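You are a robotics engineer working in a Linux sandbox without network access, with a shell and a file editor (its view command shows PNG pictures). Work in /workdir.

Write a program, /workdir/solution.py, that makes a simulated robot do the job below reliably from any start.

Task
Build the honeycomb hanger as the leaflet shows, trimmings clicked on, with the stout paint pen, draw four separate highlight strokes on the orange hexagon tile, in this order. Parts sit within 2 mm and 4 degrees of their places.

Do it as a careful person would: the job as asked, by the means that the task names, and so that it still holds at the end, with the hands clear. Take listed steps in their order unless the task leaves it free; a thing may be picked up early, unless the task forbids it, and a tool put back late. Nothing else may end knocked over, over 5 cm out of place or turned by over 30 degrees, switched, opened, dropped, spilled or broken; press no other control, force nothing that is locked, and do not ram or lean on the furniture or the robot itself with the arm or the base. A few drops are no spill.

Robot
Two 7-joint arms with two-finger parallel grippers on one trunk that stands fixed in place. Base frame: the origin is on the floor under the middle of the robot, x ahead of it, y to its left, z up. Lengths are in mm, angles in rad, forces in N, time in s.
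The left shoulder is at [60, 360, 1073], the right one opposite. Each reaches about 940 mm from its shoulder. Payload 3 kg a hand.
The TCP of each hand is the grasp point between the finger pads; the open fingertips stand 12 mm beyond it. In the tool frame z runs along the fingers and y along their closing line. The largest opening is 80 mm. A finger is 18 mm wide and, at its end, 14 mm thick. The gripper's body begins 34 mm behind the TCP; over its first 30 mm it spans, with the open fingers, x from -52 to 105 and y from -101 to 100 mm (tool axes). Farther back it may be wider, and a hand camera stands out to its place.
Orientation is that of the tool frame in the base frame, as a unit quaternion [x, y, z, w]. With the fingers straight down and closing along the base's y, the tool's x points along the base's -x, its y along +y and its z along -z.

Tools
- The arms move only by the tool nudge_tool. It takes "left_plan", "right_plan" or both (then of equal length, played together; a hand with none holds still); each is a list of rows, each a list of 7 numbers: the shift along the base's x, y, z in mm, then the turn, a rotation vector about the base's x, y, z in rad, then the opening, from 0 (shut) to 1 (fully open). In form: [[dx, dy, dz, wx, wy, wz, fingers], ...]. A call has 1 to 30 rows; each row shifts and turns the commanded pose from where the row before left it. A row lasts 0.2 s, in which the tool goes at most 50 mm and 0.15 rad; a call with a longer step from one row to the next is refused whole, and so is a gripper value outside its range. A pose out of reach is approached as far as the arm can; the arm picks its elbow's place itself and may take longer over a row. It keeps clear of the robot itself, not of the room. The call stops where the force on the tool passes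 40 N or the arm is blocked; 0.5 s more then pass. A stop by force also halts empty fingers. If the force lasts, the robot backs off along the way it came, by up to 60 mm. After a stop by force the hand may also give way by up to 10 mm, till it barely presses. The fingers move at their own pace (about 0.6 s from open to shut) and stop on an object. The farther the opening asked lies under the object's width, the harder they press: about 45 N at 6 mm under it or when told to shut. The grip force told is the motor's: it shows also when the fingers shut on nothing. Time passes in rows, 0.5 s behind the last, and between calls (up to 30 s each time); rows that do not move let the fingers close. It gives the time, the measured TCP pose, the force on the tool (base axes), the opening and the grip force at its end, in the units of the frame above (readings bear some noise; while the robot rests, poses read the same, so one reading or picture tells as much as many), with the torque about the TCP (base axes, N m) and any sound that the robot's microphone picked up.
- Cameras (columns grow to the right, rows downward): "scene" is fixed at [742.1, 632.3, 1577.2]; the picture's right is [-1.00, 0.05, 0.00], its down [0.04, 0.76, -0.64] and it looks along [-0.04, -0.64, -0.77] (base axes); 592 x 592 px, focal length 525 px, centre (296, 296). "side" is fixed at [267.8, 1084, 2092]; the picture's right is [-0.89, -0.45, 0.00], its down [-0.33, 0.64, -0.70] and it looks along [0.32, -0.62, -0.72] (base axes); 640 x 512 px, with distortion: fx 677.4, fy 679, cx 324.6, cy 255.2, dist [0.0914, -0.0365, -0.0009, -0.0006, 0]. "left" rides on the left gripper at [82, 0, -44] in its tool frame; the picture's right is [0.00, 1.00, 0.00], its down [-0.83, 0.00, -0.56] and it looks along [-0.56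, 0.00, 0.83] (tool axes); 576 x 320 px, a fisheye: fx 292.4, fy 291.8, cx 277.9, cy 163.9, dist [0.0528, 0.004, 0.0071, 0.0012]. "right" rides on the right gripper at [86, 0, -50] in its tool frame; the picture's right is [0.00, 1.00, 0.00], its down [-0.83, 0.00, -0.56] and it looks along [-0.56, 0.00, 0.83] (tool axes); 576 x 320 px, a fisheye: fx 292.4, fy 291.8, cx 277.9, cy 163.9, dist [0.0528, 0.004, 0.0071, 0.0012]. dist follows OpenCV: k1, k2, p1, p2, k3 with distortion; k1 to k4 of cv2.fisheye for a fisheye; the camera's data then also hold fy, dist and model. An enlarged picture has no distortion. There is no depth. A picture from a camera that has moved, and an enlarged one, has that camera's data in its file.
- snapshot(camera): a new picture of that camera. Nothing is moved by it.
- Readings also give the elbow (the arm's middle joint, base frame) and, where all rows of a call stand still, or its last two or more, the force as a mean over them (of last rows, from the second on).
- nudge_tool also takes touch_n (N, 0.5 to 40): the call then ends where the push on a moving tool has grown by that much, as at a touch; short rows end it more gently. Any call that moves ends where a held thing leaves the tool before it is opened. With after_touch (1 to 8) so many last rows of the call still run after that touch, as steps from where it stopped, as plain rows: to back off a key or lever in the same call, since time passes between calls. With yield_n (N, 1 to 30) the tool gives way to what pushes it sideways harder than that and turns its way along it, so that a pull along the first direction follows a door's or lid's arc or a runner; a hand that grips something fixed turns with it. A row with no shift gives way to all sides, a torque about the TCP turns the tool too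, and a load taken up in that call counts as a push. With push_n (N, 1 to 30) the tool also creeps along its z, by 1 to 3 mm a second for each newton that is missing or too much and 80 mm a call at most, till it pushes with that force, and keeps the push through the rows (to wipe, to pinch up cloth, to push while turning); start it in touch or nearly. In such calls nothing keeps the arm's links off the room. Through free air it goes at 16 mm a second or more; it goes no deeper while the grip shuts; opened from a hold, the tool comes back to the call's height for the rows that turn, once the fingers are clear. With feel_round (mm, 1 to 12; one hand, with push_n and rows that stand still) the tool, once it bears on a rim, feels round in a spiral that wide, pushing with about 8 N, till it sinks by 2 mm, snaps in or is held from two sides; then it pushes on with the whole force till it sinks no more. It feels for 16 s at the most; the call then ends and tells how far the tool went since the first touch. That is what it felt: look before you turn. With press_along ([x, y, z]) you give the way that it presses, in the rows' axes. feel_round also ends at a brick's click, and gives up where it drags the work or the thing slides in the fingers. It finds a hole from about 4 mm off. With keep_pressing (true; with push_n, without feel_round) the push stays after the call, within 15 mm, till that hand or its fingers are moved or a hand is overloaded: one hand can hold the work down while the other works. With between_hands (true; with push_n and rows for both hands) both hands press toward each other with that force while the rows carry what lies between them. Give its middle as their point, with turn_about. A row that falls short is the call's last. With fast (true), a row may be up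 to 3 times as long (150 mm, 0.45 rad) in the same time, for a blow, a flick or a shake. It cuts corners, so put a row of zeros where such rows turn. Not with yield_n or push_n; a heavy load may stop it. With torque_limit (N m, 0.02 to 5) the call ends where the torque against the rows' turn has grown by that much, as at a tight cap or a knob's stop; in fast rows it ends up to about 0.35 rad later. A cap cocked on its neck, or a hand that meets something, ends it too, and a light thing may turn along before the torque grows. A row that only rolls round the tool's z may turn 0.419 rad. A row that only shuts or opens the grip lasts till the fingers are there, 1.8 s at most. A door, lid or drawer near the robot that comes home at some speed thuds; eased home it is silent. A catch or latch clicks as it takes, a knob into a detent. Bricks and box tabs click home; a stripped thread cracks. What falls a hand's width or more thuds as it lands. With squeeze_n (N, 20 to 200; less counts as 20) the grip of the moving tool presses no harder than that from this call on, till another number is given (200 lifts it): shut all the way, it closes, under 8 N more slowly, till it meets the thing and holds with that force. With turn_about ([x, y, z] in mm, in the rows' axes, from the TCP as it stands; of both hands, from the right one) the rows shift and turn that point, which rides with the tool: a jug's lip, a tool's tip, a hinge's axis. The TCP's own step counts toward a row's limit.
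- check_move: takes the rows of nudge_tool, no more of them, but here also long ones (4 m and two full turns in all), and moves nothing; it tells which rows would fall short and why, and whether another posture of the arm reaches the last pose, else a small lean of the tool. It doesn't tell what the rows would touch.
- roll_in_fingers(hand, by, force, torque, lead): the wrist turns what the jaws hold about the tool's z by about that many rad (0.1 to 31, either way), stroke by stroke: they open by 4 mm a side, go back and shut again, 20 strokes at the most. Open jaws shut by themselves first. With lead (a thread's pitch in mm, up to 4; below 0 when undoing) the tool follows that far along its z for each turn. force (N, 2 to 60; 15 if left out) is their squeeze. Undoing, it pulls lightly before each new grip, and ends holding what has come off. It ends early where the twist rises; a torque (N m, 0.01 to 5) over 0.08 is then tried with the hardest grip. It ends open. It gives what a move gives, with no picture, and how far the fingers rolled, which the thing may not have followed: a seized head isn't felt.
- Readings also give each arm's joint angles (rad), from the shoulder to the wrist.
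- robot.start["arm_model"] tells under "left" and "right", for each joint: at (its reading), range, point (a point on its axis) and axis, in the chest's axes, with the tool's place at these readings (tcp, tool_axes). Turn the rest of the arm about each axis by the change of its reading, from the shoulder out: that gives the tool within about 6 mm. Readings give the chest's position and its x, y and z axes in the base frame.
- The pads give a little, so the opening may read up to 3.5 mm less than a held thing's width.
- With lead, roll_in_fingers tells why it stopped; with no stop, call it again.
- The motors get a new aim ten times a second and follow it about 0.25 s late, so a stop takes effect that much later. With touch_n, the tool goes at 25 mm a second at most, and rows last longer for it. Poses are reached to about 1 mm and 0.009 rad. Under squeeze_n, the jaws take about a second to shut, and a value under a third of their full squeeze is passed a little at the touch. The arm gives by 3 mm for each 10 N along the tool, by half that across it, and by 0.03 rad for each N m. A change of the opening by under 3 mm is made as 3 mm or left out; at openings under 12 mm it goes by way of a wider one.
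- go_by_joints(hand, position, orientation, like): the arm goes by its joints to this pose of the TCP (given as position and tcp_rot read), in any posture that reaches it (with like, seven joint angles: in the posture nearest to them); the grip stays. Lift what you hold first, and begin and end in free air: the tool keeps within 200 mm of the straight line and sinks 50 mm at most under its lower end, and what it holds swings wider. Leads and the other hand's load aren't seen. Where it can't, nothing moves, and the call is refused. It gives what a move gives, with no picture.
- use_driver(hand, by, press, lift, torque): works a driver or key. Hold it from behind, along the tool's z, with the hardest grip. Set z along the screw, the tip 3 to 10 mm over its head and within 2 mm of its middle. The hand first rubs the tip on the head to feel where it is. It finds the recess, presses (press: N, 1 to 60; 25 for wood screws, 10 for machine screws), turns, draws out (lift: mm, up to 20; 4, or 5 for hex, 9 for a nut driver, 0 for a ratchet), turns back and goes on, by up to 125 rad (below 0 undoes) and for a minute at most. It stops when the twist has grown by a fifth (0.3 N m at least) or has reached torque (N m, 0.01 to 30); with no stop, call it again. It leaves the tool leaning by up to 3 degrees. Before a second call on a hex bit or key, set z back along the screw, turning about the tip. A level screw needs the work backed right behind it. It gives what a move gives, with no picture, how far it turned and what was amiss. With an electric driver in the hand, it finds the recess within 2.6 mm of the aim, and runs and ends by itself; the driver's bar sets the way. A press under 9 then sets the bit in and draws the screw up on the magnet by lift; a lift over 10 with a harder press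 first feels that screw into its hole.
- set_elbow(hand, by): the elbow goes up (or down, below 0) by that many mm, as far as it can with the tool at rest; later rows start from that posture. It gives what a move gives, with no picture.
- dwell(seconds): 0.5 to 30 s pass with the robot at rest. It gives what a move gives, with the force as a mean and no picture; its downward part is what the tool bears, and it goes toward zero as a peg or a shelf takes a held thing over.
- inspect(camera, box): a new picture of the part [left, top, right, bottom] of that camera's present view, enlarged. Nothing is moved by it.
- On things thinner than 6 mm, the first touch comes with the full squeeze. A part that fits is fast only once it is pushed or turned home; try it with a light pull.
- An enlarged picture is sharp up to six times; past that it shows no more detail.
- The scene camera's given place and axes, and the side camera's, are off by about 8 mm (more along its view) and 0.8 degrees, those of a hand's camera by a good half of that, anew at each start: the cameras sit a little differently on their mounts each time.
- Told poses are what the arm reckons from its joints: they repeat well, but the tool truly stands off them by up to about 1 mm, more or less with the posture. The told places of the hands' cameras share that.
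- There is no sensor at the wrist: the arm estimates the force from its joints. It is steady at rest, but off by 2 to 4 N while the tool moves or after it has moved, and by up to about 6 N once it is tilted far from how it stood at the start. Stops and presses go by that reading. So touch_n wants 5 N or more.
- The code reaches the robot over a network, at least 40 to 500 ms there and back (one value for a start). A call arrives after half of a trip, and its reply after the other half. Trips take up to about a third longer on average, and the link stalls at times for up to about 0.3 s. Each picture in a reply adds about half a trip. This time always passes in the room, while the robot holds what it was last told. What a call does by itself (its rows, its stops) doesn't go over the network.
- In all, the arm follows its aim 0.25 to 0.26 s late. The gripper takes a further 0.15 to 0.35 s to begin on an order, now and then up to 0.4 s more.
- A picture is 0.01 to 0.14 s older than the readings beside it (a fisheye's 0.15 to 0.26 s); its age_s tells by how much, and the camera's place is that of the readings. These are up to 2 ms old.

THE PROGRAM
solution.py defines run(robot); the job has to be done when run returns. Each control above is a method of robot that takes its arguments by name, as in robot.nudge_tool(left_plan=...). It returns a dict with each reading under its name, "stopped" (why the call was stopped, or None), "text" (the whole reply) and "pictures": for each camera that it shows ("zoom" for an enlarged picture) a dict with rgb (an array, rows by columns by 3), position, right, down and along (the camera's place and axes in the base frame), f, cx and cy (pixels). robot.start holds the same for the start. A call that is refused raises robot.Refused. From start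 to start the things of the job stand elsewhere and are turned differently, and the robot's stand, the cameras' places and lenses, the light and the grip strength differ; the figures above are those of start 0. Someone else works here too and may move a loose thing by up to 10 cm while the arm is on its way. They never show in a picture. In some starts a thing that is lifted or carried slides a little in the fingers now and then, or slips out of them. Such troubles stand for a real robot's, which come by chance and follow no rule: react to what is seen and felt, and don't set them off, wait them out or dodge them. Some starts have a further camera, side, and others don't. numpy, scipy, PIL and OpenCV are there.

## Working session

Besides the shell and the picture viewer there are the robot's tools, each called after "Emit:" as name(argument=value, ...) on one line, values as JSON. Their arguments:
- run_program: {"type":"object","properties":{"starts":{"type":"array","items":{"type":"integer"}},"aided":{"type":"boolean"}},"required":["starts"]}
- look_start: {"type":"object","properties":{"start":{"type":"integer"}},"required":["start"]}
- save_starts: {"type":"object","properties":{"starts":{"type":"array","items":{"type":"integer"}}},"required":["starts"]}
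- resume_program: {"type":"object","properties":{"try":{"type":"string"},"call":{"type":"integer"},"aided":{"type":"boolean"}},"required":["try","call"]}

Start 0 reads:
t: 0.0
left_position: [566.5, 227.3, 1024.2]
left_tcp_rot: [0.001, 1.0, 0.0, 0.0]
left_force: [0.0, 0.0, 0.0]
left_wrist_torque: [0.0, 0.0, 0.0]
left_finger_gap: 79.9
left_grip_force: 0.0
left_joint angles: [0.159, -0.019, 0.098, 2.22, 0.002, 0.942, 0.253]
left_elbow: [134.1, 340.0, 1390.8]
right_position: [471.2, -294.2, 1013.7]
right_tcp_rot: [0.0, 1.0, 0.0, 0.0]
right_force: [0.0, 0.0, 0.0]
right_wrist_torque: [0.0, 0.0, 0.0]
right_finger_gap: 79.9
right_grip_force: 0.0
right_joint angles: [0.08, -0.323, 0.079, 2.574, 0.031, 0.888, 0.134]
right_elbow: [37.1, -354.9, 1399.0]
chest position: [-0.1, 0.0, 1073.0]
chest axes: [[1.0, -0.0004, 0.0], [0.0004, 1.0, 0.0], [0.0, 0.0, 1.0]]
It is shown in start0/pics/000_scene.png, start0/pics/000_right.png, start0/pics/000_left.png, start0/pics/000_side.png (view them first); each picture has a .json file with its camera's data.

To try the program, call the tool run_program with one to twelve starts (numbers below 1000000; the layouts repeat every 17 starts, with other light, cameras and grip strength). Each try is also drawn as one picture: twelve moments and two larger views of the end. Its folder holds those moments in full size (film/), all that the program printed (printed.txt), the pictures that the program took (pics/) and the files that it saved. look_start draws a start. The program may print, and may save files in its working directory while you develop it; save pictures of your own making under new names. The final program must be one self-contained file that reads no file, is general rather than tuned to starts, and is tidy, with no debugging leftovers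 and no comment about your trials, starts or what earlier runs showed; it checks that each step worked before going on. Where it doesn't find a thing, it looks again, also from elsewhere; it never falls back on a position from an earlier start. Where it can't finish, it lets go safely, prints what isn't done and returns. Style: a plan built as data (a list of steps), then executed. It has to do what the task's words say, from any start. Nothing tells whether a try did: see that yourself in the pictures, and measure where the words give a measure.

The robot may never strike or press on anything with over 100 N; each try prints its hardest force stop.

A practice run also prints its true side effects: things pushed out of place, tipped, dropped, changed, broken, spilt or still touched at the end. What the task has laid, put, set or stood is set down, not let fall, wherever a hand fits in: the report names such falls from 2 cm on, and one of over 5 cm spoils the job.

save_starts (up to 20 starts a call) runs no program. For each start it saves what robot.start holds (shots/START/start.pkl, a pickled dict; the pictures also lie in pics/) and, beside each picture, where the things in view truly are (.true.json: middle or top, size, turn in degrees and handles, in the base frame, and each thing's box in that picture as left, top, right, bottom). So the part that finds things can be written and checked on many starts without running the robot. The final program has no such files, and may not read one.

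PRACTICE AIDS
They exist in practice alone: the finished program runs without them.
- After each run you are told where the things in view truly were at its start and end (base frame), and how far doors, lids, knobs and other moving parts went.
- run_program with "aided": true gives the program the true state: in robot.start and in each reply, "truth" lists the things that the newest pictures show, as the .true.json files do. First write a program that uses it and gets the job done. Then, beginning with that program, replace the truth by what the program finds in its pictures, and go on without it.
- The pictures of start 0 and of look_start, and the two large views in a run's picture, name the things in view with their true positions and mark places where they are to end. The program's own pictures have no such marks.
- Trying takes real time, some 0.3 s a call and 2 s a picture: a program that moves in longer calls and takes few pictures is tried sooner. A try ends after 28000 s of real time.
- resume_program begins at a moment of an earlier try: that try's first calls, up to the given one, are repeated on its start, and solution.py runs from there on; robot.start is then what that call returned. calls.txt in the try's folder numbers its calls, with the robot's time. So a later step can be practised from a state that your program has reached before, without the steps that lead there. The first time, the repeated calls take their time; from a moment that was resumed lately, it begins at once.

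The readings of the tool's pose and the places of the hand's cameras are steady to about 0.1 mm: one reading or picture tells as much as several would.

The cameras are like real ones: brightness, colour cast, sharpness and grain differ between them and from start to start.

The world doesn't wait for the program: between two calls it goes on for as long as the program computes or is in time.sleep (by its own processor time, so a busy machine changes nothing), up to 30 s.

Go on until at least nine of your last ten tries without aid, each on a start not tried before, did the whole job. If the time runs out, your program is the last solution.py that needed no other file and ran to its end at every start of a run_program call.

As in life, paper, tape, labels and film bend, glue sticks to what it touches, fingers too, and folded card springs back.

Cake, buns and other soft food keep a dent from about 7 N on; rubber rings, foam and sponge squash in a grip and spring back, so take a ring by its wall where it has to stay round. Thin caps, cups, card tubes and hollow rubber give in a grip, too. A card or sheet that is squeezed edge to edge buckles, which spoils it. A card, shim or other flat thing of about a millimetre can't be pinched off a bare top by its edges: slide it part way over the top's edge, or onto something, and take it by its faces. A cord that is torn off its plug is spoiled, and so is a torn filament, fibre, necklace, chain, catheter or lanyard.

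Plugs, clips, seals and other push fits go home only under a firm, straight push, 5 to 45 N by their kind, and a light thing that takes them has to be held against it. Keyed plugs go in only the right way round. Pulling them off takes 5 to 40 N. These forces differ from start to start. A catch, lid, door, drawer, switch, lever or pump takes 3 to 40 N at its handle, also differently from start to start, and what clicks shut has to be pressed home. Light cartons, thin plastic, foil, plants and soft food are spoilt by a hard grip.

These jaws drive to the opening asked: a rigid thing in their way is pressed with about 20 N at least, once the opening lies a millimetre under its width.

```bash
cd /workdir; ls -laR . | head -100; for f in start0/pics/*.json; do echo $f; cat $f; echo; done
```

```text
.:
total 16
drwxr-xr-x  4 agent agent 4096 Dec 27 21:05 .
drwxr-xr-x 22 root  root  4096 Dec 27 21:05 ..
drwxr-xr-x  2 agent agent 4096 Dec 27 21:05 pics
drwxr-xr-x  3 agent agent 4096 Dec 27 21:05 start0

./pics:
total 8
drwxr-xr-x 2 agent agent 4096 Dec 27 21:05 .
drwxr-xr-x 4 agent agent 4096 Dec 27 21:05 ..

./start0:
total 12
drwxr-xr-x 3 agent agent 4096 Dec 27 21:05 .
drwxr-xr-x 4 agent agent 4096 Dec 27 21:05 ..
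drwxr-xr-x 2 agent agent 4096 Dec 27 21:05 pics

./start0/pics:
total 1440
drwxr-xr-x 2 agent agent   4096 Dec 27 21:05 .
drwxr-xr-x 3 agent agent   4096 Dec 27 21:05 ..
-rw-r--r-- 1 agent agent    264 Jan  1  1970 000_left.json
-rw-r--r-- 1 agent agent 255653 Jan  1  1970 000_left.png
-rw-r--r-- 1 agent agent    269 Jan  1  1970 000_right.json
-rw-r--r-- 1 agent agent 246752 Jan  1  1970 000_right.png
-rw-r--r-- 1 agent agent    196 Jan  1  1970 000_scene.json
-rw-r--r-- 1 agent agent 466116 Jan  1  1970 000_scene.png
-rw-r--r-- 1 agent agent    278 Jan  1  1970 000_side.json
-rw-r--r-- 1 agent agent 471390 Jan  1  1970 000_side.png
start0/pics/000_left.json
{"position": [484.0, 228.1, 1069.2], "right": [0.0003, 1.0, 0.0014], "down": [0.8271, -0.0011, 0.562], "along": [0.562, 0.001, -0.8271], "f": 292.4, "cx": 277.9, "cy": 163.9, "fy": 291.8, "dist": [0.0528, 0.004, 0.0071, 0.0012], "model": "fisheye", "age_s": 0.227}
start0/pics/000_right.json
{"position": [384.5, -293.6, 1064.6], "right": [-0.0005, 1.0, 0.0012], "down": [0.8271, -0.0002, 0.5621], "along": [0.5621, 0.0013, -0.8271], "f": 292.4, "cx": 277.9, "cy": 163.9, "fy": 291.8, "dist": [0.0528, 0.004, 0.0071, 0.0012], "model": "fisheye", "age_s": 0.234}
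start0/pics/000_scene.json
{"position": [742.1, 632.3, 1577.2], "right": [-0.9985, 0.0549, 0.0], "down": [0.0421, 0.7643, -0.6435], "along": [-0.0354, -0.6426, -0.7654], "f": 525.0, "cx": 296.0, "cy": 296.0, "age_s": 0.069}
start0/pics/000_side.json
{"position": [267.8, 1084.0, 2092.0], "right": [-0.8911, -0.4538, 0.0], "down": [-0.3255, 0.6392, -0.6967], "along": [0.3162, -0.6209, -0.7173], "f": 677.4, "cx": 324.6, "cy": 255.2, "fy": 679.0, "dist": [0.0914, -0.0365, -0.0009, -0.0006, 0], "model": "radial", "age_s": 0.079}
```

View /workdir/start0/pics/000_scene.png

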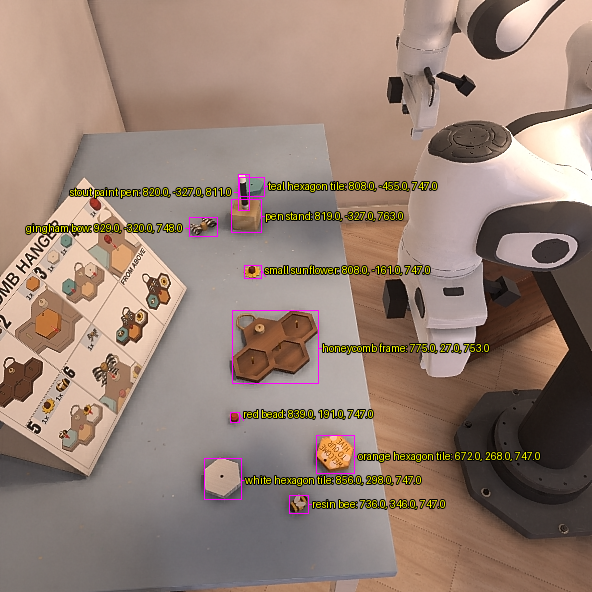

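View /workdir/start0/pics/000_right.png

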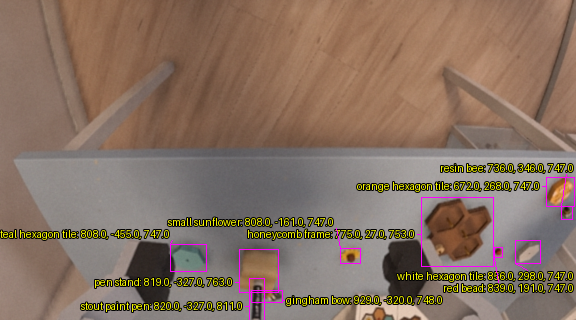

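View /workdir/start0/pics/000_left.png

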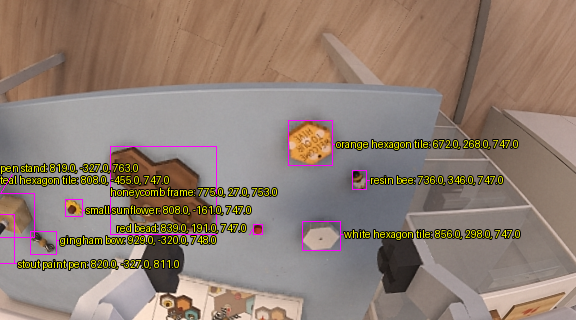

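View /workdir/start0/pics/000_side.png

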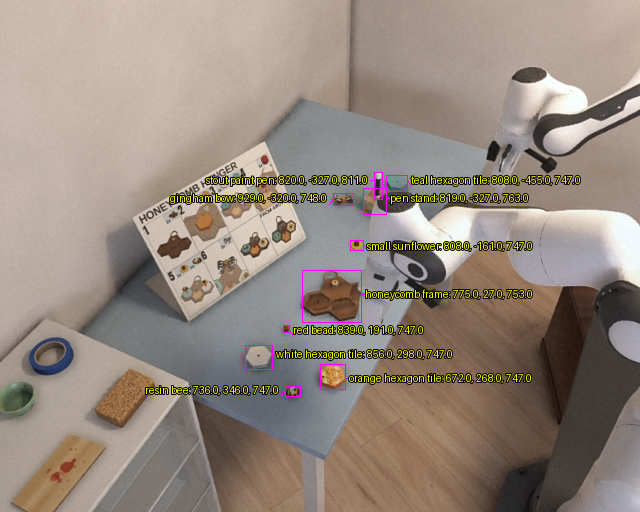

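Emit:
save_starts(starts=[0,1,2,3,4,5,6,7,8,9,10,11,12,13,14,15,16])

```text
shots/0: start.pkl, pics/000_scene.true.json, pics/000_right.true.json, pics/000_left.true.json, pics/000_side.true.json
shots/1: start.pkl, pics/000_scene.true.json, pics/000_right.true.json, pics/000_left.true.json, pics/000_side.true.json
shots/2: start.pkl, pics/000_scene.true.json, pics/000_right.true.json, pics/000_left.true.json, pics/000_side.true.json
shots/3: start.pkl, pics/000_scene.true.json, pics/000_right.true.json, pics/000_left.true.json, pics/000_side.true.json
shots/4: start.pkl, pics/000_scene.true.json, pics/000_right.true.json, pics/000_left.true.json, pics/000_side.true.json
shots/5: start.pkl, pics/000_scene.true.json, pics/000_right.true.json, pics/000_left.true.json, pics/000_side.true.json
shots/6: start.pkl, pics/000_scene.true.json, pics/000_right.true.json, pics/000_left.true.json, pics/000_side.true.json
shots/7: start.pkl, pics/000_scene.true.json, pics/000_right.true.json, pics/000_left.true.json, pics/000_side.true.json
shots/8: start.pkl, pics/000_scene.true.json, pics/000_right.true.json, pics/000_left.true.json, pics/000_side.true.json
shots/9: start.pkl, pics/000_scene.true.json, pics/000_right.true.json, pics/000_left.true.json, pics/000_side.true.json
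shots/10: start.pkl, pics/000_scene.true.json, pics/000_right.true.json, pics/000_left.true.json, pics/000_side.true.json
shots/11: start.pkl, pics/000_scene.true.json, pics/000_right.true.json, pics/000_left.true.json, pics/000_side.true.json
shots/12: start.pkl, pics/000_scene.true.json, pics/000_right.true.json, pics/000_left.true.json, pics/000_side.true.json
shots/13: start.pkl, pics/000_scene.true.json, pics/000_right.true.json, pics/000_left.true.json, pics/000_side.true.json
shots/14: start.pkl, pics/000_scene.true.json, pics/000_right.true.json, pics/000_left.true.json, pics/000_side.true.json
shots/15: start.pkl, pics/000_scene.true.json, pics/000_right.true.json, pics/000_left.true.json, pics/000_side.true.json
shots/16: start.pkl, pics/000_scene.true.json, pics/000_right.true.json, pics/000_left.true.json, pics/000_side.true.json
```

```bash
cd /workdir; ls -R shots | head -50; nproc; free -g; python3 -c "import sys,cv2,numpy,scipy,PIL;print(sys.version,cv2.__version__,numpy.__version__,scipy.__version__,PIL.__version__)"; pip list 2>/dev/null
```

```text
shots:
0
1
10
11
12
13
14
15
16
2
3
4
5
6
7
8
9

shots/0:
pics
start.pkl

shots/0/pics:
000_left.json
000_left.png
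000_left.true.json
000_right.json
000_right.png
000_right.true.json
000_scene.json
000_scene.png
000_scene.true.json
000_side.json
000_side.png
000_side.true.json

shots/1:
pics
start.pkl

shots/1/pics:
000_left.json
000_left.png
000_left.true.json
000_right.json
000_right.png
000_right.true.json
000_scene.json
000_scene.png
2
               total        used        free      shared  buff/cache   available
Mem:               3           0           3           0           0           3
Swap:              0           0           0
3.13.15 (main, Aug  5 2026, 12:25:43) [GCC 15.3.0] 4.12.0 2.3.5 1.16.1 12.3.0
```

```bash
cd /workdir; cat shots/0/pics/000_scene.true.json; echo; python3 -c "
import pickle
d=pickle.load(open('shots/0/start.pkl','rb'))
for k,v in d.items():
    if k=='pictures':
        for c,p in v.items(): print(c,{kk:(vv if kk!='rgb' else vv.shape) for kk,vv in p.items()})
    else: print(k,':',v)
"
```

```text
{"time_s": 0.0, "things": [{"name": "honeycomb frame", "centre": [775.0, 27.0, 753.0], "size": [202.0, 179.0, 26.0], "yaw": -138.0, "tilt": 0, "foot_top_z": [740.0, 766.0], "box": [232, 310, 318, 383]}, {"name": "teal hexagon tile", "centre": [808.0, -455.0, 747.0], "size": [64.0, 55.0, 14.0], "yaw": 72.0, "tilt": 0, "foot_top_z": [740.0, 754.0], "box": [239, 177, 264, 196]}, {"name": "orange hexagon tile", "centre": [672.0, 268.0, 747.0], "size": [64.0, 55.0, 14.0], "yaw": -52.0, "tilt": 0, "foot_top_z": [740.0, 754.0], "box": [316, 435, 354, 473]}, {"name": "white hexagon tile", "centre": [856.0, 298.0, 747.0], "size": [64.0, 55.0, 14.0], "yaw": -22.0, "tilt": 0, "foot_top_z": [740.0, 754.0], "box": [204, 458, 241, 499]}, {"name": "red bead", "centre": [839.0, 191.0, 747.0], "size": [15.0, 15.0, 14.0], "yaw": 76.0, "tilt": 0, "foot_top_z": [740.0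, 754.0], "box": [230, 412, 239, 422]}, {"name": "small sunflower", "centre": [808.0, -161.0, 747.0], "size": [38.0, 36.0, 15.0], "yaw": -71.0, "tilt": 0, "foot_top_z": [740.0, 755.0], "box": [244, 265, 261, 278]}, {"name": "gingham bow", "centre": [929.0, -320.0, 748.0], "size": [58.0, 47.0, 16.0], "yaw": 37.0, "tilt": 0, "foot_top_z": [740.0, 756.0], "box": [189, 217, 217, 236]}, {"name": "resin bee", "centre": [736.0, 346.0, 747.0], "size": [32.0, 19.0, 15.0], "yaw": 31.0, "tilt": 0, "foot_top_z": [740.0, 755.0], "box": [289, 495, 308, 513]}, {"name": "stout paint pen", "centre": [820.0, -327.0, 811.0], "size": [16.0, 16.0, 125.0], "yaw": -101.0, "tilt": 0, "foot_top_z": [749.0, 874.0], "box": [238, 174, 249, 210]}, {"name": "pen stand", "centre": [819.0, -327.0, 763.0], "size": [58.0, 58.0, 46.0], "yaw": -101.0, "tilt": 0, "foot_top_z": [740.0, 786.0], "box": [231, 199, 261, 232]}]}
stopped : None
text : t: 0.0
left_position: [566.5, 227.3, 1024.2]
left_tcp_rot: [0.001, 1.0, 0.0, 0.0]
left_force: [0.0, 0.0, 0.0]
left_wrist_torque: [0.0, 0.0, 0.0]
left_finger_gap: 79.9
left_grip_force: 0.0
left_joint angles: [0.159, -0.019, 0.098, 2.22, 0.002, 0.942, 0.253]
left_elbow: [134.1, 340.0, 1390.8]
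right_position: [471.2, -294.2, 1013.7]
right_tcp_rot: [0.0, 1.0, 0.0, 0.0]
right_force: [0.0, 0.0, 0.0]
right_wrist_torque: [0.0, 0.0, 0.0]
right_finger_gap: 79.9
right_grip_force: 0.0
right_joint angles: [0.08, -0.323, 0.079, 2.574, 0.031, 0.888, 0.134]
right_elbow: [37.1, -354.9, 1399.0]
chest position: [-0.1, 0.0, 1073.0]
chest axes: [[1.0, -0.0004, 0.0], [0.0004, 1.0, 0.0], [0.0, 0.0, 1.0]]
t : 0.0
left_position : [566.5, 227.3, 1024.2]
left_tcp_rot : [0.001, 1.0, 0.0, 0.0]
left_force : [0.0, 0.0, 0.0]
left_wrist_torque : [0.0, 0.0, 0.0]
left_finger_gap : 79.9
left_grip_force : 0.0
left_joint angles : [0.159, -0.019, 0.098, 2.22, 0.002, 0.942, 0.253]
left_elbow : [134.1, 340.0, 1390.8]
right_position : [471.2, -294.2, 1013.7]
right_tcp_rot : [0.0, 1.0, 0.0, 0.0]
right_force : [0.0, 0.0, 0.0]
right_wrist_torque : [0.0, 0.0, 0.0]
right_finger_gap : 79.9
right_grip_force : 0.0
right_joint angles : [0.08, -0.323, 0.079, 2.574, 0.031, 0.888, 0.134]
right_elbow : [37.1, -354.9, 1399.0]
chest position : [-0.1, 0.0, 1073.0]
chest axes : [[1.0, -0.0004, 0.0], [0.0004, 1.0, 0.0], [0.0, 0.0, 1.0]]
scene {'position': array([ 742.1,  632.3, 1577.2]), 'right': array([-0.9985,  0.0549,  0.    ]), 'down': array([ 0.0421,  0.7643, -0.6435]), 'along': array([-0.0354, -0.6426, -0.7654]), 'f': 525.0, 'cx': 296.0, 'cy': 296.0, 'age_s': 0.069, 'rgb': (592, 592, 3)}
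right {'position': array([ 384.5, -293.6, 1064.6]), 'right': array([-5.0e-04,  1.0e+00,  1.2e-03]), 'down': array([ 8.271e-01, -2.000e-04,  5.621e-01]), 'along': array([ 0.5621,  0.0013, -0.8271]), 'f': 292.4, 'cx': 277.9, 'cy': 163.9, 'fy': 291.8, 'dist': array([0.0528, 0.004 , 0.0071, 0.0012]), 'model': 'fisheye', 'age_s': 0.234, 'rgb': (320, 576, 3)}
left {'position': array([ 484. ,  228.1, 1069.2]), 'right': array([3.0e-04, 1.0e+00, 1.4e-03]), 'down': array([ 0.8271, -0.0011,  0.562 ]), 'along': array([ 0.562 ,  0.001 , -0.8271]), 'f': 292.4, 'cx': 277.9, 'cy': 163.9, 'fy': 291.8, 'dist': array([0.0528, 0.004 , 0.0071, 0.0012]), 'model': 'fisheye', 'age_s': 0.227, 'rgb': (320, 576, 3)}
side {'position': array([ 267.8, 1084. , 2092. ]), 'right': array([-0.8911, -0.4538,  0.    ]), 'down': array([-0.3255,  0.6392, -0.6967]), 'along': array([ 0.3162, -0.6209, -0.7173]), 'f': 677.4, 'cx': 324.6, 'cy': 255.2, 'fy': 679.0, 'dist': array([ 0.0914, -0.0365, -0.0009, -0.0006,  0.    ]), 'model': 'radial', 'age_s': 0.079, 'rgb': (512, 640, 3)}
arm_model : {'left': {'at': [0.1583, -0.01972, 0.09739, 2.21936, 0.00192, 0.94161, 0.2536], 'range': [[-2.86234, 2.86234], [-1.72788, 1.72788], [-2.86234, 2.86234], [0.10472, 3.03687], [-2.86234, 2.86234], [-0.57596, 3.12414], [-3.64774, 2.07694]], 'point': [[60.0, 360.0, 0.0], [60.0, 360.0, 0.0], [53.9, 361.0, 315.9], [133.7, 340.1, 317.6], [481.1, 249.6, 158.3], [481.1, 249.6, 158.3], [566.3, 227.5, 51.3]], 'axis': [[0.0, 0.0, -1.0], [0.1576, 0.9875, 0.0], [0.0194, -0.0031, -0.9998], [0.2529, 0.9675, 0.0019], [-0.7826, 0.2034, 0.5884], [0.2519, 0.9678, 0.0004], [-0.0001, -0.0004, 1.0]], 'slides': [False, False, False, False, False, False, False], 'tcp': [566.3, 227.5, -48.7], 'tool_axes': [[-1.0, 0.0011, -0.0001], [0.0011, 1.0, 0.0004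], [0.0001, 0.0004, -1.0]]}, 'right': {'at': [0.08029, -0.32219, 0.07837, 2.57436, 0.03159, 0.88855, 0.13474], 'range': [[-2.86234, 2.86234], [-1.72788, 1.72788], [-2.86234, 2.86234], [0.10472, 3.03687], [-2.86234, 2.86234], [-0.57596, 3.12414], [-3.64774, 2.07694]], 'point': [[60.0, -360.0, 0.0], [60.0, -360.0, 0.0], [-39.7, -368.0, 299.7], [37.5, -355.3, 325.8], [384.1, -305.8, 147.7], [384.1, -305.8, 147.7], [471.3, -294.0, 40.8]], 'axis': [[0.0, 0.0, 1.0], [-0.0802, 0.9968, 0.0], [-0.3156, -0.0254, 0.9485], [-0.154, 0.9878, -0.0248], [0.7693, 0.1041, -0.6303], [-0.1343, 0.9909, -0.0002], [0.0002, -0.0002, -1.0]], 'slides': [False, False, False, False, False, False, False], 'tcp': [471.3, -294.0, -59.2], 'tool_axes': [[-1.0, 0.0, -0.0002], [0.0, 1.0, -0.0002], [0.0002, -0.0002, -1.0]]}}
```

Emit:
look_start(start=1)

```text
t: 0.0
left_position: [569.2, 276.0, 1020.6]
left_tcp_rot: [0.0, 1.0, 0.0, 0.0]
left_force: [0.0, 0.0, 0.0]
left_wrist_torque: [0.0, 0.0, 0.0]
left_finger_gap: 79.9
left_grip_force: 0.0
left_joint angles: [0.122, -0.037, 0.042, 2.25, 0.003, 0.927, 0.161]
left_elbow: [130.1, 347.9, 1392.0]
right_position: [536.3, -211.7, 982.9]
right_tcp_rot: [0.0, 1.0, 0.0, 0.0]
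right_force: [0.0, 0.0, 0.0]
right_wrist_torque: [0.0, 0.0, 0.0]
right_finger_gap: 79.9
right_grip_force: 0.1
right_joint angles: [0.23, -0.028, 0.072, 2.349, 0.002, 0.82, 0.3]
right_elbow: [130.2, -338.0, 1390.8]
chest position: [-0.1, 0.1, 1073.1]
chest axes: [[1.0, -0.0004, 0.0], [0.0004, 1.0, 0.0], [0.0, 0.0, 1.0]]
pictures: runs/002_start1/pics/000_scene.png, runs/002_start1/pics/000_right.png, runs/002_start1/pics/000_left.png, runs/002_start1/pics/000_side.png
```

```bash
cd /workdir; mkdir -p tmp; cat > tmp/mont.py <<'E'
import sys,cv2,numpy as np
def mont(ims,cols,out=None,w=None):
    if w: ims=[cv2.resize(i,(w,int(i.shape[0]*w/i.shape[1])),interpolation=cv2.INTER_AREA if w<i.shape[1] else cv2.INTER_CUBIC) for i in ims]
    H=max(i.shape[0] for i in ims);W=max(i.shape[1] for i in ims)
    rows=(len(ims)+cols-1)//cols
    M=np.zeros((rows*H,cols*W,3),np.uint8)
    for k,i in enumerate(ims):
        M[k//cols*H:k//cols*H+i.shape[0],k%cols*W:k%cols*W+i.shape[1]]=i
    if out: cv2.imwrite(out,M)
    return M
if __name__=='__main__':
    out,cols,w=sys.argv[1],int(sys.argv[2]),int(sys.argv[3])
    ims=[]
    for f in sys.argv[4:]:
        i=cv2.imread(f); 
        if w: i=cv2.resize(i,(w,int(i.shape[0]*w/i.shape[1])),interpolation=cv2.INTER_AREA if w<i.shape[1] else cv2.INTER_CUBIC)
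        cv2.putText(i,'/'.join(f.split('/')[-3:]).replace('/pics','').replace('.png',''),(3,14),0,0.45,(0,255,255),1); ims.append(i)
    mont(ims,cols,out)
E
python3 tmp/mont.py tmp/a.png 3 0 shots/{1,2,3,4,5,6,7,8,9}/pics/000_scene.png; python3 tmp/mont.py tmp/b.png 3 0 shots/{0,10,11,12,13,14,15,16}/pics/000_scene.png
python3 - <<'E'
import json,pickle,glob
for s in range(17):
    T={}
    for f in glob.glob(f'shots/{s}/pics/*.true.json'):
        for t in json.load(open(f))['things']: T[t['name']]=t
    d=pickle.load(open(f'shots/{s}/start.pkl','rb'))
    print(s,d['left_position'],d['right_position'],d['chest position'],d['chest axes'][0],list(d['pictures']),d['pictures']['scene']['position'],d['pictures']['scene']['f'],d['pictures']['left']['f'])
    for n,t in T.items(): print('   ',n,t['centre'],t['size'],t['yaw'],t['foot_top_z'])
E
```

```text
0 [566.5, 227.3, 1024.2] [471.2, -294.2, 1013.7] [-0.1, 0.0, 1073.0] [1.0, -0.0004, 0.0] ['scene', 'right', 'left', 'side'] [ 742.1  632.3 1577.2] 525.0 292.4
    honeycomb frame [775.0, 27.0, 753.0] [202.0, 179.0, 26.0] -138.0 [740.0, 766.0]
    teal hexagon tile [808.0, -455.0, 747.0] [64.0, 55.0, 14.0] 72.0 [740.0, 754.0]
    orange hexagon tile [672.0, 268.0, 747.0] [64.0, 55.0, 14.0] -52.0 [740.0, 754.0]
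    white hexagon tile [856.0, 298.0, 747.0] [64.0, 55.0, 14.0] -22.0 [740.0, 754.0]
    red bead [839.0, 191.0, 747.0] [15.0, 15.0, 14.0] 76.0 [740.0, 754.0]
    small sunflower [808.0, -161.0, 747.0] [38.0, 36.0, 15.0] -71.0 [740.0, 755.0]
    gingham bow [929.0, -320.0, 748.0] [58.0, 47.0, 16.0] 37.0 [740.0, 756.0]
    resin bee [736.0, 346.0, 747.0] [32.0, 19.0, 15.0] 31.0 [740.0, 755.0]
    stout paint pen [820.0, -327.0, 811.0] [16.0, 16.0, 125.0] -101.0 [749.0, 874.0]
    pen stand [819.0, -327.0, 763.0] [58.0, 58.0, 46.0] -101.0 [740.0, 786.0]
1 [569.2, 276.0, 1020.6] [536.3, -211.7, 982.9] [-0.1, 0.1, 1073.1] [1.0, -0.0004, 0.0] ['scene', 'right', 'left', 'side'] [1060.1  650.4 1385.3] 613.1 292.4
    honeycomb frame [743.0, 27.0, 753.0] [202.0, 179.0, 26.0] -82.0 [740.0, 766.0]
    teal hexagon tile [648.0, -302.0, 747.0] [64.0, 55.0, 14.0] 93.0 [740.0, 754.0]
    orange hexagon tile [692.0, 266.0, 747.0] [64.0, 55.0, 14.0] 164.0 [740.0, 754.0]
    white hexagon tile [761.0, 362.0, 747.0] [64.0, 55.0, 14.0] 64.0 [740.0, 754.0]
    red bead [718.0, 190.0, 747.0] [15.0, 15.0, 14.0] -65.0 [740.0, 754.0]
    small sunflower [790.0, -200.0, 747.0] [38.0, 36.0, 15.0] 29.0 [740.0, 755.0]
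    gingham bow [702.0, -134.0, 748.0] [58.0, 47.0, 16.0] 16.0 [740.0, 756.0]
    resin bee [823.0, 241.0, 747.0] [32.0, 19.0, 15.0] 120.0 [740.0, 755.0]
    stout paint pen [816.0, -307.0, 811.0] [16.0, 16.0, 125.0] -78.0 [749.0, 874.0]
    pen stand [816.0, -308.0, 763.0] [58.0, 58.0, 46.0] -78.0 [740.0, 786.0]
2 [490.4, 211.5, 1000.2] [561.7, -311.8, 1036.7] [0.1, 0.0, 1073.0] [1.0, 0.0, 0.0] ['scene', 'right', 'left', 'side'] [ 503.1  821.1 1850.2] 808.1 292.4
    honeycomb frame [819.0, -60.0, 753.0] [202.0, 179.0, 26.0] -97.0 [740.0, 766.0]
    teal hexagon tile [620.0, -8.0, 747.0] [64.0, 55.0, 14.0] -45.0 [740.0, 754.0]
    orange hexagon tile [753.0, 401.0, 747.0] [64.0, 55.0, 14.0] -147.0 [740.0, 754.0]
    white hexagon tile [601.0, 146.0, 747.0] [64.0, 55.0, 14.0] -109.0 [740.0, 754.0]
    red bead [762.0, 266.0, 747.0] [15.0, 15.0, 14.0] -141.0 [740.0, 754.0]
    small sunflower [697.0, 207.0, 747.0] [38.0, 36.0, 15.0] -112.0 [740.0, 755.0]
    gingham bow [658.0, -138.0, 748.0] [58.0, 47.0, 16.0] 22.0 [740.0, 756.0]
    resin bee [682.0, 296.0, 747.0] [32.0, 19.0, 15.0] -14.0 [740.0, 755.0]
    stout paint pen [781.0, -257.0, 811.0] [16.0, 16.0, 125.0] -129.0 [749.0, 874.0]
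    pen stand [780.0, -257.0, 763.0] [58.0, 58.0, 46.0] -129.0 [740.0, 786.0]
3 [581.4, 130.0, 982.4] [515.0, -383.9, 1015.7] [-0.0, -0.0, 1073.1] [1.0, 0.0, 0.0] ['scene', 'right', 'left', 'side'] [ 512.6 -644.9 1542.6] 665.4 292.4
    honeycomb frame [822.0, -57.0, 753.0] [202.0, 179.0, 26.0] -84.0 [740.0, 766.0]
    teal hexagon tile [762.0, -262.0, 747.0] [64.0, 55.0, 14.0] 76.0 [740.0, 754.0]
    orange hexagon tile [682.0, 139.0, 747.0] [64.0, 55.0, 14.0] -151.0 [740.0, 754.0]
    white hexagon tile [892.0, 159.0, 747.0] [64.0, 55.0, 14.0] 109.0 [740.0, 754.0]
    red bead [630.0, -45.0, 747.0] [15.0, 15.0, 14.0] 42.0 [740.0, 754.0]
    small sunflower [658.0, -259.0, 747.0] [38.0, 36.0, 15.0] 66.0 [740.0, 755.0]
    gingham bow [849.0, -271.0, 748.0] [58.0, 47.0, 16.0] 86.0 [740.0, 756.0]
    resin bee [644.0, -138.0, 747.0] [32.0, 19.0, 15.0] 62.0 [740.0, 755.0]
    stout paint pen [822.0, -380.0, 811.0] [16.0, 16.0, 125.0] -103.0 [749.0, 874.0]
    pen stand [821.0, -380.0, 763.0] [58.0, 58.0, 46.0] -103.0 [740.0, 786.0]
4 [491.8, 293.3, 1074.1] [543.8, -220.3, 987.3] [-0.1, 0.0, 1072.9] [1.0, -0.0004, 0.0] ['scene', 'right', 'left', 'side'] [ 573.1 -407.2 1650.3] 547.3 292.4
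    honeycomb frame [781.0, 107.0, 753.0] [202.0, 179.0, 26.0] -2.0 [740.0, 766.0]
    teal hexagon tile [713.0, -60.0, 747.0] [64.0, 55.0, 14.0] 51.0 [740.0, 754.0]
    orange hexagon tile [911.0, 321.0, 747.0] [64.0, 55.0, 14.0] -70.0 [740.0, 754.0]
    white hexagon tile [725.0, 315.0, 747.0] [64.0, 55.0, 14.0] -73.0 [740.0, 754.0]
    red bead [772.0, 498.0, 747.0] [15.0, 15.0, 14.0] 178.0 [740.0, 754.0]
    small sunflower [862.0, -81.0, 747.0] [38.0, 36.0, 15.0] -36.0 [740.0, 755.0]
    gingham bow [618.0, -61.0, 748.0] [58.0, 47.0, 16.0] 0.0 [740.0, 756.0]
    resin bee [805.0, 359.0, 747.0] [32.0, 19.0, 15.0] -53.0 [740.0, 755.0]
    stout paint pen [697.0, -262.0, 811.0] [16.0, 16.0, 125.0] -109.0 [749.0, 874.0]
    pen stand [696.0, -262.0, 763.0] [58.0, 58.0, 46.0] -109.0 [740.0, 786.0]
5 [566.9, 173.9, 983.1] [553.2, -340.2, 1077.4] [0.1, 0.1, 1072.9] [1.0, -0.0004, 0.0] ['scene', 'right', 'left', 'side'] [ 582.4  471.5 1601.4] 553.0 292.4
    honeycomb frame [821.0, -96.0, 753.0] [202.0, 179.0, 26.0] -94.0 [740.0, 766.0]
    teal hexagon tile [703.0, -341.0, 747.0] [64.0, 55.0, 14.0] -89.0 [740.0, 754.0]
    orange hexagon tile [774.0, 299.0, 747.0] [64.0, 55.0, 14.0] 7.0 [740.0, 754.0]
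    white hexagon tile [789.0, 80.0, 747.0] [64.0, 55.0, 14.0] -27.0 [740.0, 754.0]
    red bead [858.0, 155.0, 747.0] [15.0, 15.0, 14.0] -45.0 [740.0, 754.0]
    small sunflower [642.0, -170.0, 747.0] [38.0, 36.0, 15.0] -40.0 [740.0, 755.0]
    gingham bow [650.0, -83.0, 748.0] [58.0, 47.0, 16.0] 139.0 [740.0, 756.0]
    resin bee [631.0, 44.0, 747.0] [32.0, 19.0, 15.0] -144.0 [740.0, 755.0]
    stout paint pen [866.0, -356.0, 811.0] [16.0, 16.0, 125.0] -128.0 [749.0, 874.0]
    pen stand [865.0, -356.0, 763.0] [58.0, 58.0, 46.0] -128.0 [740.0, 786.0]
6 [565.5, 288.3, 1055.0] [466.7, -257.6, 1038.3] [0.0, 0.1, 1072.9] [1.0, 0.0, 0.0] ['scene', 'right', 'left', 'side'] [ 570.9 -752.3 1368.7] 796.7 292.4
    honeycomb frame [828.0, 84.0, 753.0] [202.0, 179.0, 26.0] -83.0 [740.0, 766.0]
    teal hexagon tile [674.0, 3.0, 747.0] [64.0, 55.0, 14.0] -180.0 [740.0, 754.0]
    orange hexagon tile [852.0, 272.0, 747.0] [64.0, 55.0, 14.0] -73.0 [740.0, 754.0]
    white hexagon tile [635.0, 110.0, 747.0] [64.0, 55.0, 14.0] -138.0 [740.0, 754.0]
    red bead [762.0, 275.0, 747.0] [15.0, 15.0, 14.0] 2.0 [740.0, 754.0]
    small sunflower [757.0, -235.0, 747.0] [38.0, 36.0, 15.0] 142.0 [740.0, 755.0]
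    gingham bow [687.0, -96.0, 748.0] [58.0, 47.0, 16.0] 62.0 [740.0, 756.0]
    resin bee [924.0, 377.0, 747.0] [32.0, 19.0, 15.0] -63.0 [740.0, 755.0]
    stout paint pen [787.0, -325.0, 811.0] [16.0, 16.0, 125.0] -127.0 [749.0, 874.0]
    pen stand [786.0, -325.0, 763.0] [58.0, 58.0, 46.0] -127.0 [740.0, 786.0]
7 [573.0, 189.5, 1031.6] [572.1, -276.4, 982.0] [0.0, 0.1, 1073.0] [1.0, -0.0004, 0.0] ['scene', 'right', 'left', 'side'] [ 592.2  589.2 1636.6] 556.4 292.4
    honeycomb frame [825.0, 7.0, 753.0] [202.0, 179.0, 26.0] 106.0 [740.0, 766.0]
    teal hexagon tile [710.0, -186.0, 747.0] [64.0, 55.0, 14.0] -179.0 [740.0, 754.0]
    orange hexagon tile [678.0, 357.0, 747.0] [64.0, 55.0, 14.0] 9.0 [740.0, 754.0]
    white hexagon tile [590.0, 174.0, 747.0] [64.0, 55.0, 14.0] -35.0 [740.0, 754.0]
    red bead [628.0, 71.0, 747.0] [15.0, 15.0, 14.0] 104.0 [740.0, 754.0]
    small sunflower [596.0, -50.0, 747.0] [38.0, 36.0, 15.0] -125.0 [740.0, 755.0]
    gingham bow [681.0, -273.0, 748.0] [58.0, 47.0, 16.0] 115.0 [740.0, 756.0]
    resin bee [712.0, 222.0, 747.0] [32.0, 19.0, 15.0] -131.0 [740.0, 755.0]
    stout paint pen [832.0, -304.0, 811.0] [16.0, 16.0, 125.0] -66.0 [749.0, 874.0]
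    pen stand [831.0, -305.0, 763.0] [58.0, 58.0, 46.0] -66.0 [740.0, 786.0]
8 [549.6, 146.6, 1080.7] [473.1, -361.9, 1051.2] [0.1, -0.1, 1073.0] [1.0, 0.0, 0.0] ['scene', 'right', 'left', 'side'] [ 637.9  645.3 1466.8] 574.5 292.4
    honeycomb frame [837.0, -68.0, 753.0] [202.0, 179.0, 26.0] -85.0 [740.0, 766.0]
    teal hexagon tile [665.0, -336.0, 747.0] [64.0, 55.0, 14.0] -167.0 [740.0, 754.0]
    orange hexagon tile [752.0, 301.0, 747.0] [64.0, 55.0, 14.0] -167.0 [740.0, 754.0]
    white hexagon tile [757.0, 184.0, 747.0] [64.0, 55.0, 14.0] 153.0 [740.0, 754.0]
    red bead [585.0, 132.0, 747.0] [15.0, 15.0, 14.0] 169.0 [740.0, 754.0]
    small sunflower [612.0, -90.0, 747.0] [38.0, 36.0, 15.0] 113.0 [740.0, 755.0]
    gingham bow [774.0, -496.0, 748.0] [58.0, 47.0, 16.0] -57.0 [740.0, 756.0]
    resin bee [658.0, 19.0, 747.0] [32.0, 19.0, 15.0] -129.0 [740.0, 755.0]
    stout paint pen [772.0, -358.0, 811.0] [16.0, 16.0, 125.0] -102.0 [749.0, 874.0]
    pen stand [771.0, -359.0, 763.0] [58.0, 58.0, 46.0] -102.0 [740.0, 786.0]
9 [583.8, 263.9, 1039.6] [438.3, -746.8, 1000.3] [0.0, -0.1, 1073.2] [1.0, 0.0, 0.0] ['scene', 'right', 'left', 'side'] [ 971.7  710.5 1421.2] 550.6 292.4
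    honeycomb frame [734.0, 28.0, 753.0] [202.0, 179.0, 26.0] -59.0 [740.0, 766.0]
    teal hexagon tile [851.0, -398.0, 747.0] [64.0, 55.0, 14.0] -86.0 [740.0, 754.0]
    orange hexagon tile [608.0, 239.0, 747.0] [64.0, 55.0, 14.0] -172.0 [740.0, 754.0]
    white hexagon tile [758.0, 362.0, 747.0] [64.0, 55.0, 14.0] 123.0 [740.0, 754.0]
    red bead [740.0, 205.0, 747.0] [15.0, 15.0, 14.0] 23.0 [740.0, 754.0]
    small sunflower [617.0, -218.0, 747.0] [38.0, 36.0, 15.0] 85.0 [740.0, 755.0]
    gingham bow [922.0, -239.0, 748.0] [58.0, 47.0, 16.0] 45.0 [740.0, 756.0]
    resin bee [641.0, 337.0, 747.0] [32.0, 19.0, 15.0] -179.0 [740.0, 755.0]
    stout paint pen [748.0, -247.0, 811.0] [16.0, 16.0, 125.0] -97.0 [749.0, 874.0]
10 [639.3, 210.0, 1018.7] [522.2, -223.5, 1049.8] [0.1, -0.1, 1073.0] [1.0, 0.0, 0.0] ['scene', 'right', 'left', 'side'] [1016.7 -556.  1548.6] 559.3 292.4
    honeycomb frame [714.0, -54.0, 753.0] [202.0, 179.0, 26.0] 123.0 [740.0, 766.0]
    teal hexagon tile [652.0, -351.0, 747.0] [64.0, 55.0, 14.0] -162.0 [740.0, 754.0]
    orange hexagon tile [816.0, 358.0, 747.0] [64.0, 55.0, 14.0] -153.0 [740.0, 754.0]
    white hexagon tile [793.0, 202.0, 747.0] [64.0, 55.0, 14.0] -105.0 [740.0, 754.0]
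    red bead [690.0, 214.0, 747.0] [15.0, 15.0, 14.0] 160.0 [740.0, 754.0]
    small sunflower [792.0, -305.0, 747.0] [38.0, 36.0, 15.0] 104.0 [740.0, 755.0]
    gingham bow [897.0, -87.0, 748.0] [58.0, 47.0, 16.0] -17.0 [740.0, 756.0]
    resin bee [677.0, 165.0, 747.0] [32.0, 19.0, 15.0] 169.0 [740.0, 755.0]
    stout paint pen [792.0, -377.0, 811.0] [16.0, 16.0, 125.0] -94.0 [749.0, 874.0]
    pen stand [791.0, -378.0, 763.0] [58.0, 58.0, 46.0] -94.0 [740.0, 786.0]
11 [588.9, 199.6, 1059.5] [624.7, -261.4, 1035.3] [0.1, 0.0, 1073.1] [1.0, -0.0004, 0.0] ['scene', 'right', 'left', 'side'] [1124.1  534.  1563. ] 471.3 292.4
    honeycomb frame [826.0, 153.0, 753.0] [202.0, 179.0, 26.0] -2.0 [740.0, 766.0]
    teal hexagon tile [644.0, -283.0, 747.0] [64.0, 55.0, 14.0] 54.0 [740.0, 754.0]
    orange hexagon tile [703.0, 447.0, 747.0] [64.0, 55.0, 14.0] -77.0 [740.0, 754.0]
    white hexagon tile [634.0, 100.0, 747.0] [64.0, 55.0, 14.0] 72.0 [740.0, 754.0]
    red bead [665.0, 204.0, 747.0] [15.0, 15.0, 14.0] -89.0 [740.0, 754.0]
    small sunflower [747.0, 17.0, 747.0] [38.0, 36.0, 15.0] 17.0 [740.0, 755.0]
    gingham bow [867.0, -160.0, 748.0] [58.0, 47.0, 16.0] 80.0 [740.0, 756.0]
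    resin bee [803.0, 300.0, 747.0] [32.0, 19.0, 15.0] 95.0 [740.0, 755.0]
    stout paint pen [859.0, -332.0, 811.0] [16.0, 16.0, 125.0] -68.0 [749.0, 874.0]
    pen stand [859.0, -333.0, 763.0] [58.0, 58.0, 46.0] -68.0 [740.0, 786.0]
12 [529.8, 179.2, 1039.7] [540.7, -294.8, 1055.3] [-0.0, -0.0, 1072.9] [1.0, 0.0, 0.0] ['scene', 'right', 'left', 'side'] [ 645.7  626.  1480.8] 536.6 292.4
    honeycomb frame [812.0, -81.0, 753.0] [202.0, 179.0, 26.0] 14.0 [740.0, 766.0]
    teal hexagon tile [768.0, -273.0, 747.0] [64.0, 55.0, 14.0] -172.0 [740.0, 754.0]
    orange hexagon tile [823.0, 305.0, 747.0] [64.0, 55.0, 14.0] 94.0 [740.0, 754.0]
    white hexagon tile [805.0, 198.0, 747.0] [64.0, 55.0, 14.0] -50.0 [740.0, 754.0]
    red bead [587.0, -93.0, 747.0] [15.0, 15.0, 14.0] 28.0 [740.0, 754.0]
    small sunflower [607.0, -159.0, 747.0] [38.0, 36.0, 15.0] 164.0 [740.0, 755.0]
    gingham bow [659.0, 148.0, 748.0] [58.0, 47.0, 16.0] -93.0 [740.0, 756.0]
    resin bee [610.0, 237.0, 747.0] [32.0, 19.0, 15.0] -117.0 [740.0, 755.0]
    stout paint pen [828.0, -373.0, 811.0] [16.0, 16.0, 125.0] -55.0 [749.0, 874.0]
    pen stand [827.0, -374.0, 763.0] [58.0, 58.0, 46.0] -55.0 [740.0, 786.0]
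13 [475.5, 215.5, 982.6] [627.7, -172.8, 1068.4] [-0.1, -0.0, 1073.1] [1.0, -0.0004, 0.0] ['scene', 'right', 'left', 'side'] [ 429.4  559.8 1574.3] 583.6 292.4
    honeycomb frame [742.0, 99.0, 753.0] [202.0, 179.0, 26.0] -157.0 [740.0, 766.0]
    teal hexagon tile [884.0, -133.0, 747.0] [64.0, 55.0, 14.0] 80.0 [740.0, 754.0]
    orange hexagon tile [772.0, 361.0, 747.0] [64.0, 55.0, 14.0] 2.0 [740.0, 754.0]
    white hexagon tile [661.0, 413.0, 747.0] [64.0, 55.0, 14.0] -1.0 [740.0, 754.0]
    red bead [665.0, 279.0, 747.0] [15.0, 15.0, 14.0] 123.0 [740.0, 754.0]
    small sunflower [673.0, -347.0, 747.0] [38.0, 36.0, 15.0] 15.0 [740.0, 755.0]
    gingham bow [733.0, -123.0, 748.0] [58.0, 47.0, 16.0] 79.0 [740.0, 756.0]
    resin bee [804.0, 261.0, 747.0] [32.0, 19.0, 15.0] -51.0 [740.0, 755.0]
    stout paint pen [764.0, -249.0, 811.0] [16.0, 16.0, 125.0] -80.0 [749.0, 874.0]
    pen stand [763.0, -250.0, 763.0] [58.0, 58.0, 46.0] -80.0 [740.0, 786.0]
14 [527.7, 187.8, 996.0] [481.8, -190.3, 993.5] [0.0, 0.0, 1072.9] [1.0, 0.0, 0.0] ['scene', 'right', 'left', 'side'] [ 507.6 -686.1 1464.2] 635.4 292.4
    honeycomb frame [858.0, 136.0, 753.0] [202.0, 179.0, 26.0] 76.0 [740.0, 766.0]
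    teal hexagon tile [822.0, -199.0, 747.0] [64.0, 55.0, 14.0] 54.0 [740.0, 754.0]
    orange hexagon tile [751.0, 345.0, 747.0] [64.0, 55.0, 14.0] 78.0 [740.0, 754.0]
    white hexagon tile [636.0, 325.0, 747.0] [64.0, 55.0, 14.0] 19.0 [740.0, 754.0]
    red bead [646.0, 60.0, 747.0] [15.0, 15.0, 14.0] 78.0 [740.0, 754.0]
    small sunflower [731.0, -23.0, 747.0] [38.0, 36.0, 15.0] 178.0 [740.0, 755.0]
    gingham bow [675.0, -238.0, 748.0] [58.0, 47.0, 16.0] 54.0 [740.0, 756.0]
    resin bee [666.0, 236.0, 747.0] [32.0, 19.0, 15.0] 111.0 [740.0, 755.0]
    stout paint pen [681.0, -350.0, 811.0] [16.0, 16.0, 125.0] -114.0 [749.0, 874.0]
    pen stand [680.0, -351.0, 763.0] [58.0, 58.0, 46.0] -114.0 [740.0, 786.0]
15 [598.4, 254.9, 1042.0] [537.4, -310.0, 1002.0] [-0.0, -0.1, 1073.1] [1.0, 0.0, 0.0] ['scene', 'right', 'left', 'side'] [ 643.8 -622.4 1555.6] 611.8 292.4
    honeycomb frame [845.0, 23.0, 753.0] [202.0, 179.0, 26.0] -165.0 [740.0, 766.0]
    teal hexagon tile [673.0, -330.0, 747.0] [64.0, 55.0, 14.0] 112.0 [740.0, 754.0]
    orange hexagon tile [746.0, 240.0, 747.0] [64.0, 55.0, 14.0] -3.0 [740.0, 754.0]
    white hexagon tile [671.0, -6.0, 747.0] [64.0, 55.0, 14.0] 6.0 [740.0, 754.0]
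    red bead [627.0, 168.0, 747.0] [15.0, 15.0, 14.0] -12.0 [740.0, 754.0]
    small sunflower [672.0, -143.0, 747.0] [38.0, 36.0, 15.0] 103.0 [740.0, 755.0]
    gingham bow [602.0, -102.0, 748.0] [58.0, 47.0, 16.0] 101.0 [740.0, 756.0]
    resin bee [853.0, 314.0, 747.0] [32.0, 19.0, 15.0] -33.0 [740.0, 755.0]
    stout paint pen [776.0, -299.0, 811.0] [16.0, 16.0, 125.0] -100.0 [749.0, 874.0]
    pen stand [775.0, -300.0, 763.0] [58.0, 58.0, 46.0] -100.0 [740.0, 786.0]
16 [499.9, 155.8, 1067.9] [555.5, -188.4, 984.6] [0.1, -0.1, 1073.1] [1.0, -0.0004, 0.0] ['scene', 'right', 'left', 'side'] [ 569.2 -815.7 1332.5] 639.9 292.4
    honeycomb frame [771.0, 68.0, 753.0] [202.0, 179.0, 26.0] 2.0 [740.0, 766.0]
    teal hexagon tile [784.0, -407.0, 747.0] [64.0, 55.0, 14.0] 106.0 [740.0, 754.0]
    orange hexagon tile [820.0, 255.0, 747.0] [64.0, 55.0, 14.0] -13.0 [740.0, 754.0]
    white hexagon tile [649.0, 258.0, 747.0] [64.0, 55.0, 14.0] -110.0 [740.0, 754.0]
    red bead [743.0, 229.0, 747.0] [15.0, 15.0, 14.0] -46.0 [740.0, 754.0]
    small sunflower [738.0, -102.0, 747.0] [38.0, 36.0, 15.0] 85.0 [740.0, 755.0]
    gingham bow [896.0, -175.0, 748.0] [58.0, 47.0, 16.0] 124.0 [740.0, 756.0]
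    resin bee [687.0, -95.0, 747.0] [32.0, 19.0, 15.0] 79.0 [740.0, 755.0]
    stout paint pen [707.0, -205.0, 811.0] [16.0, 16.0, 125.0] -82.0 [749.0, 874.0]
    pen stand [707.0, -206.0, 763.0] [58.0, 58.0, 46.0] -82.0 [740.0, 786.0]
```

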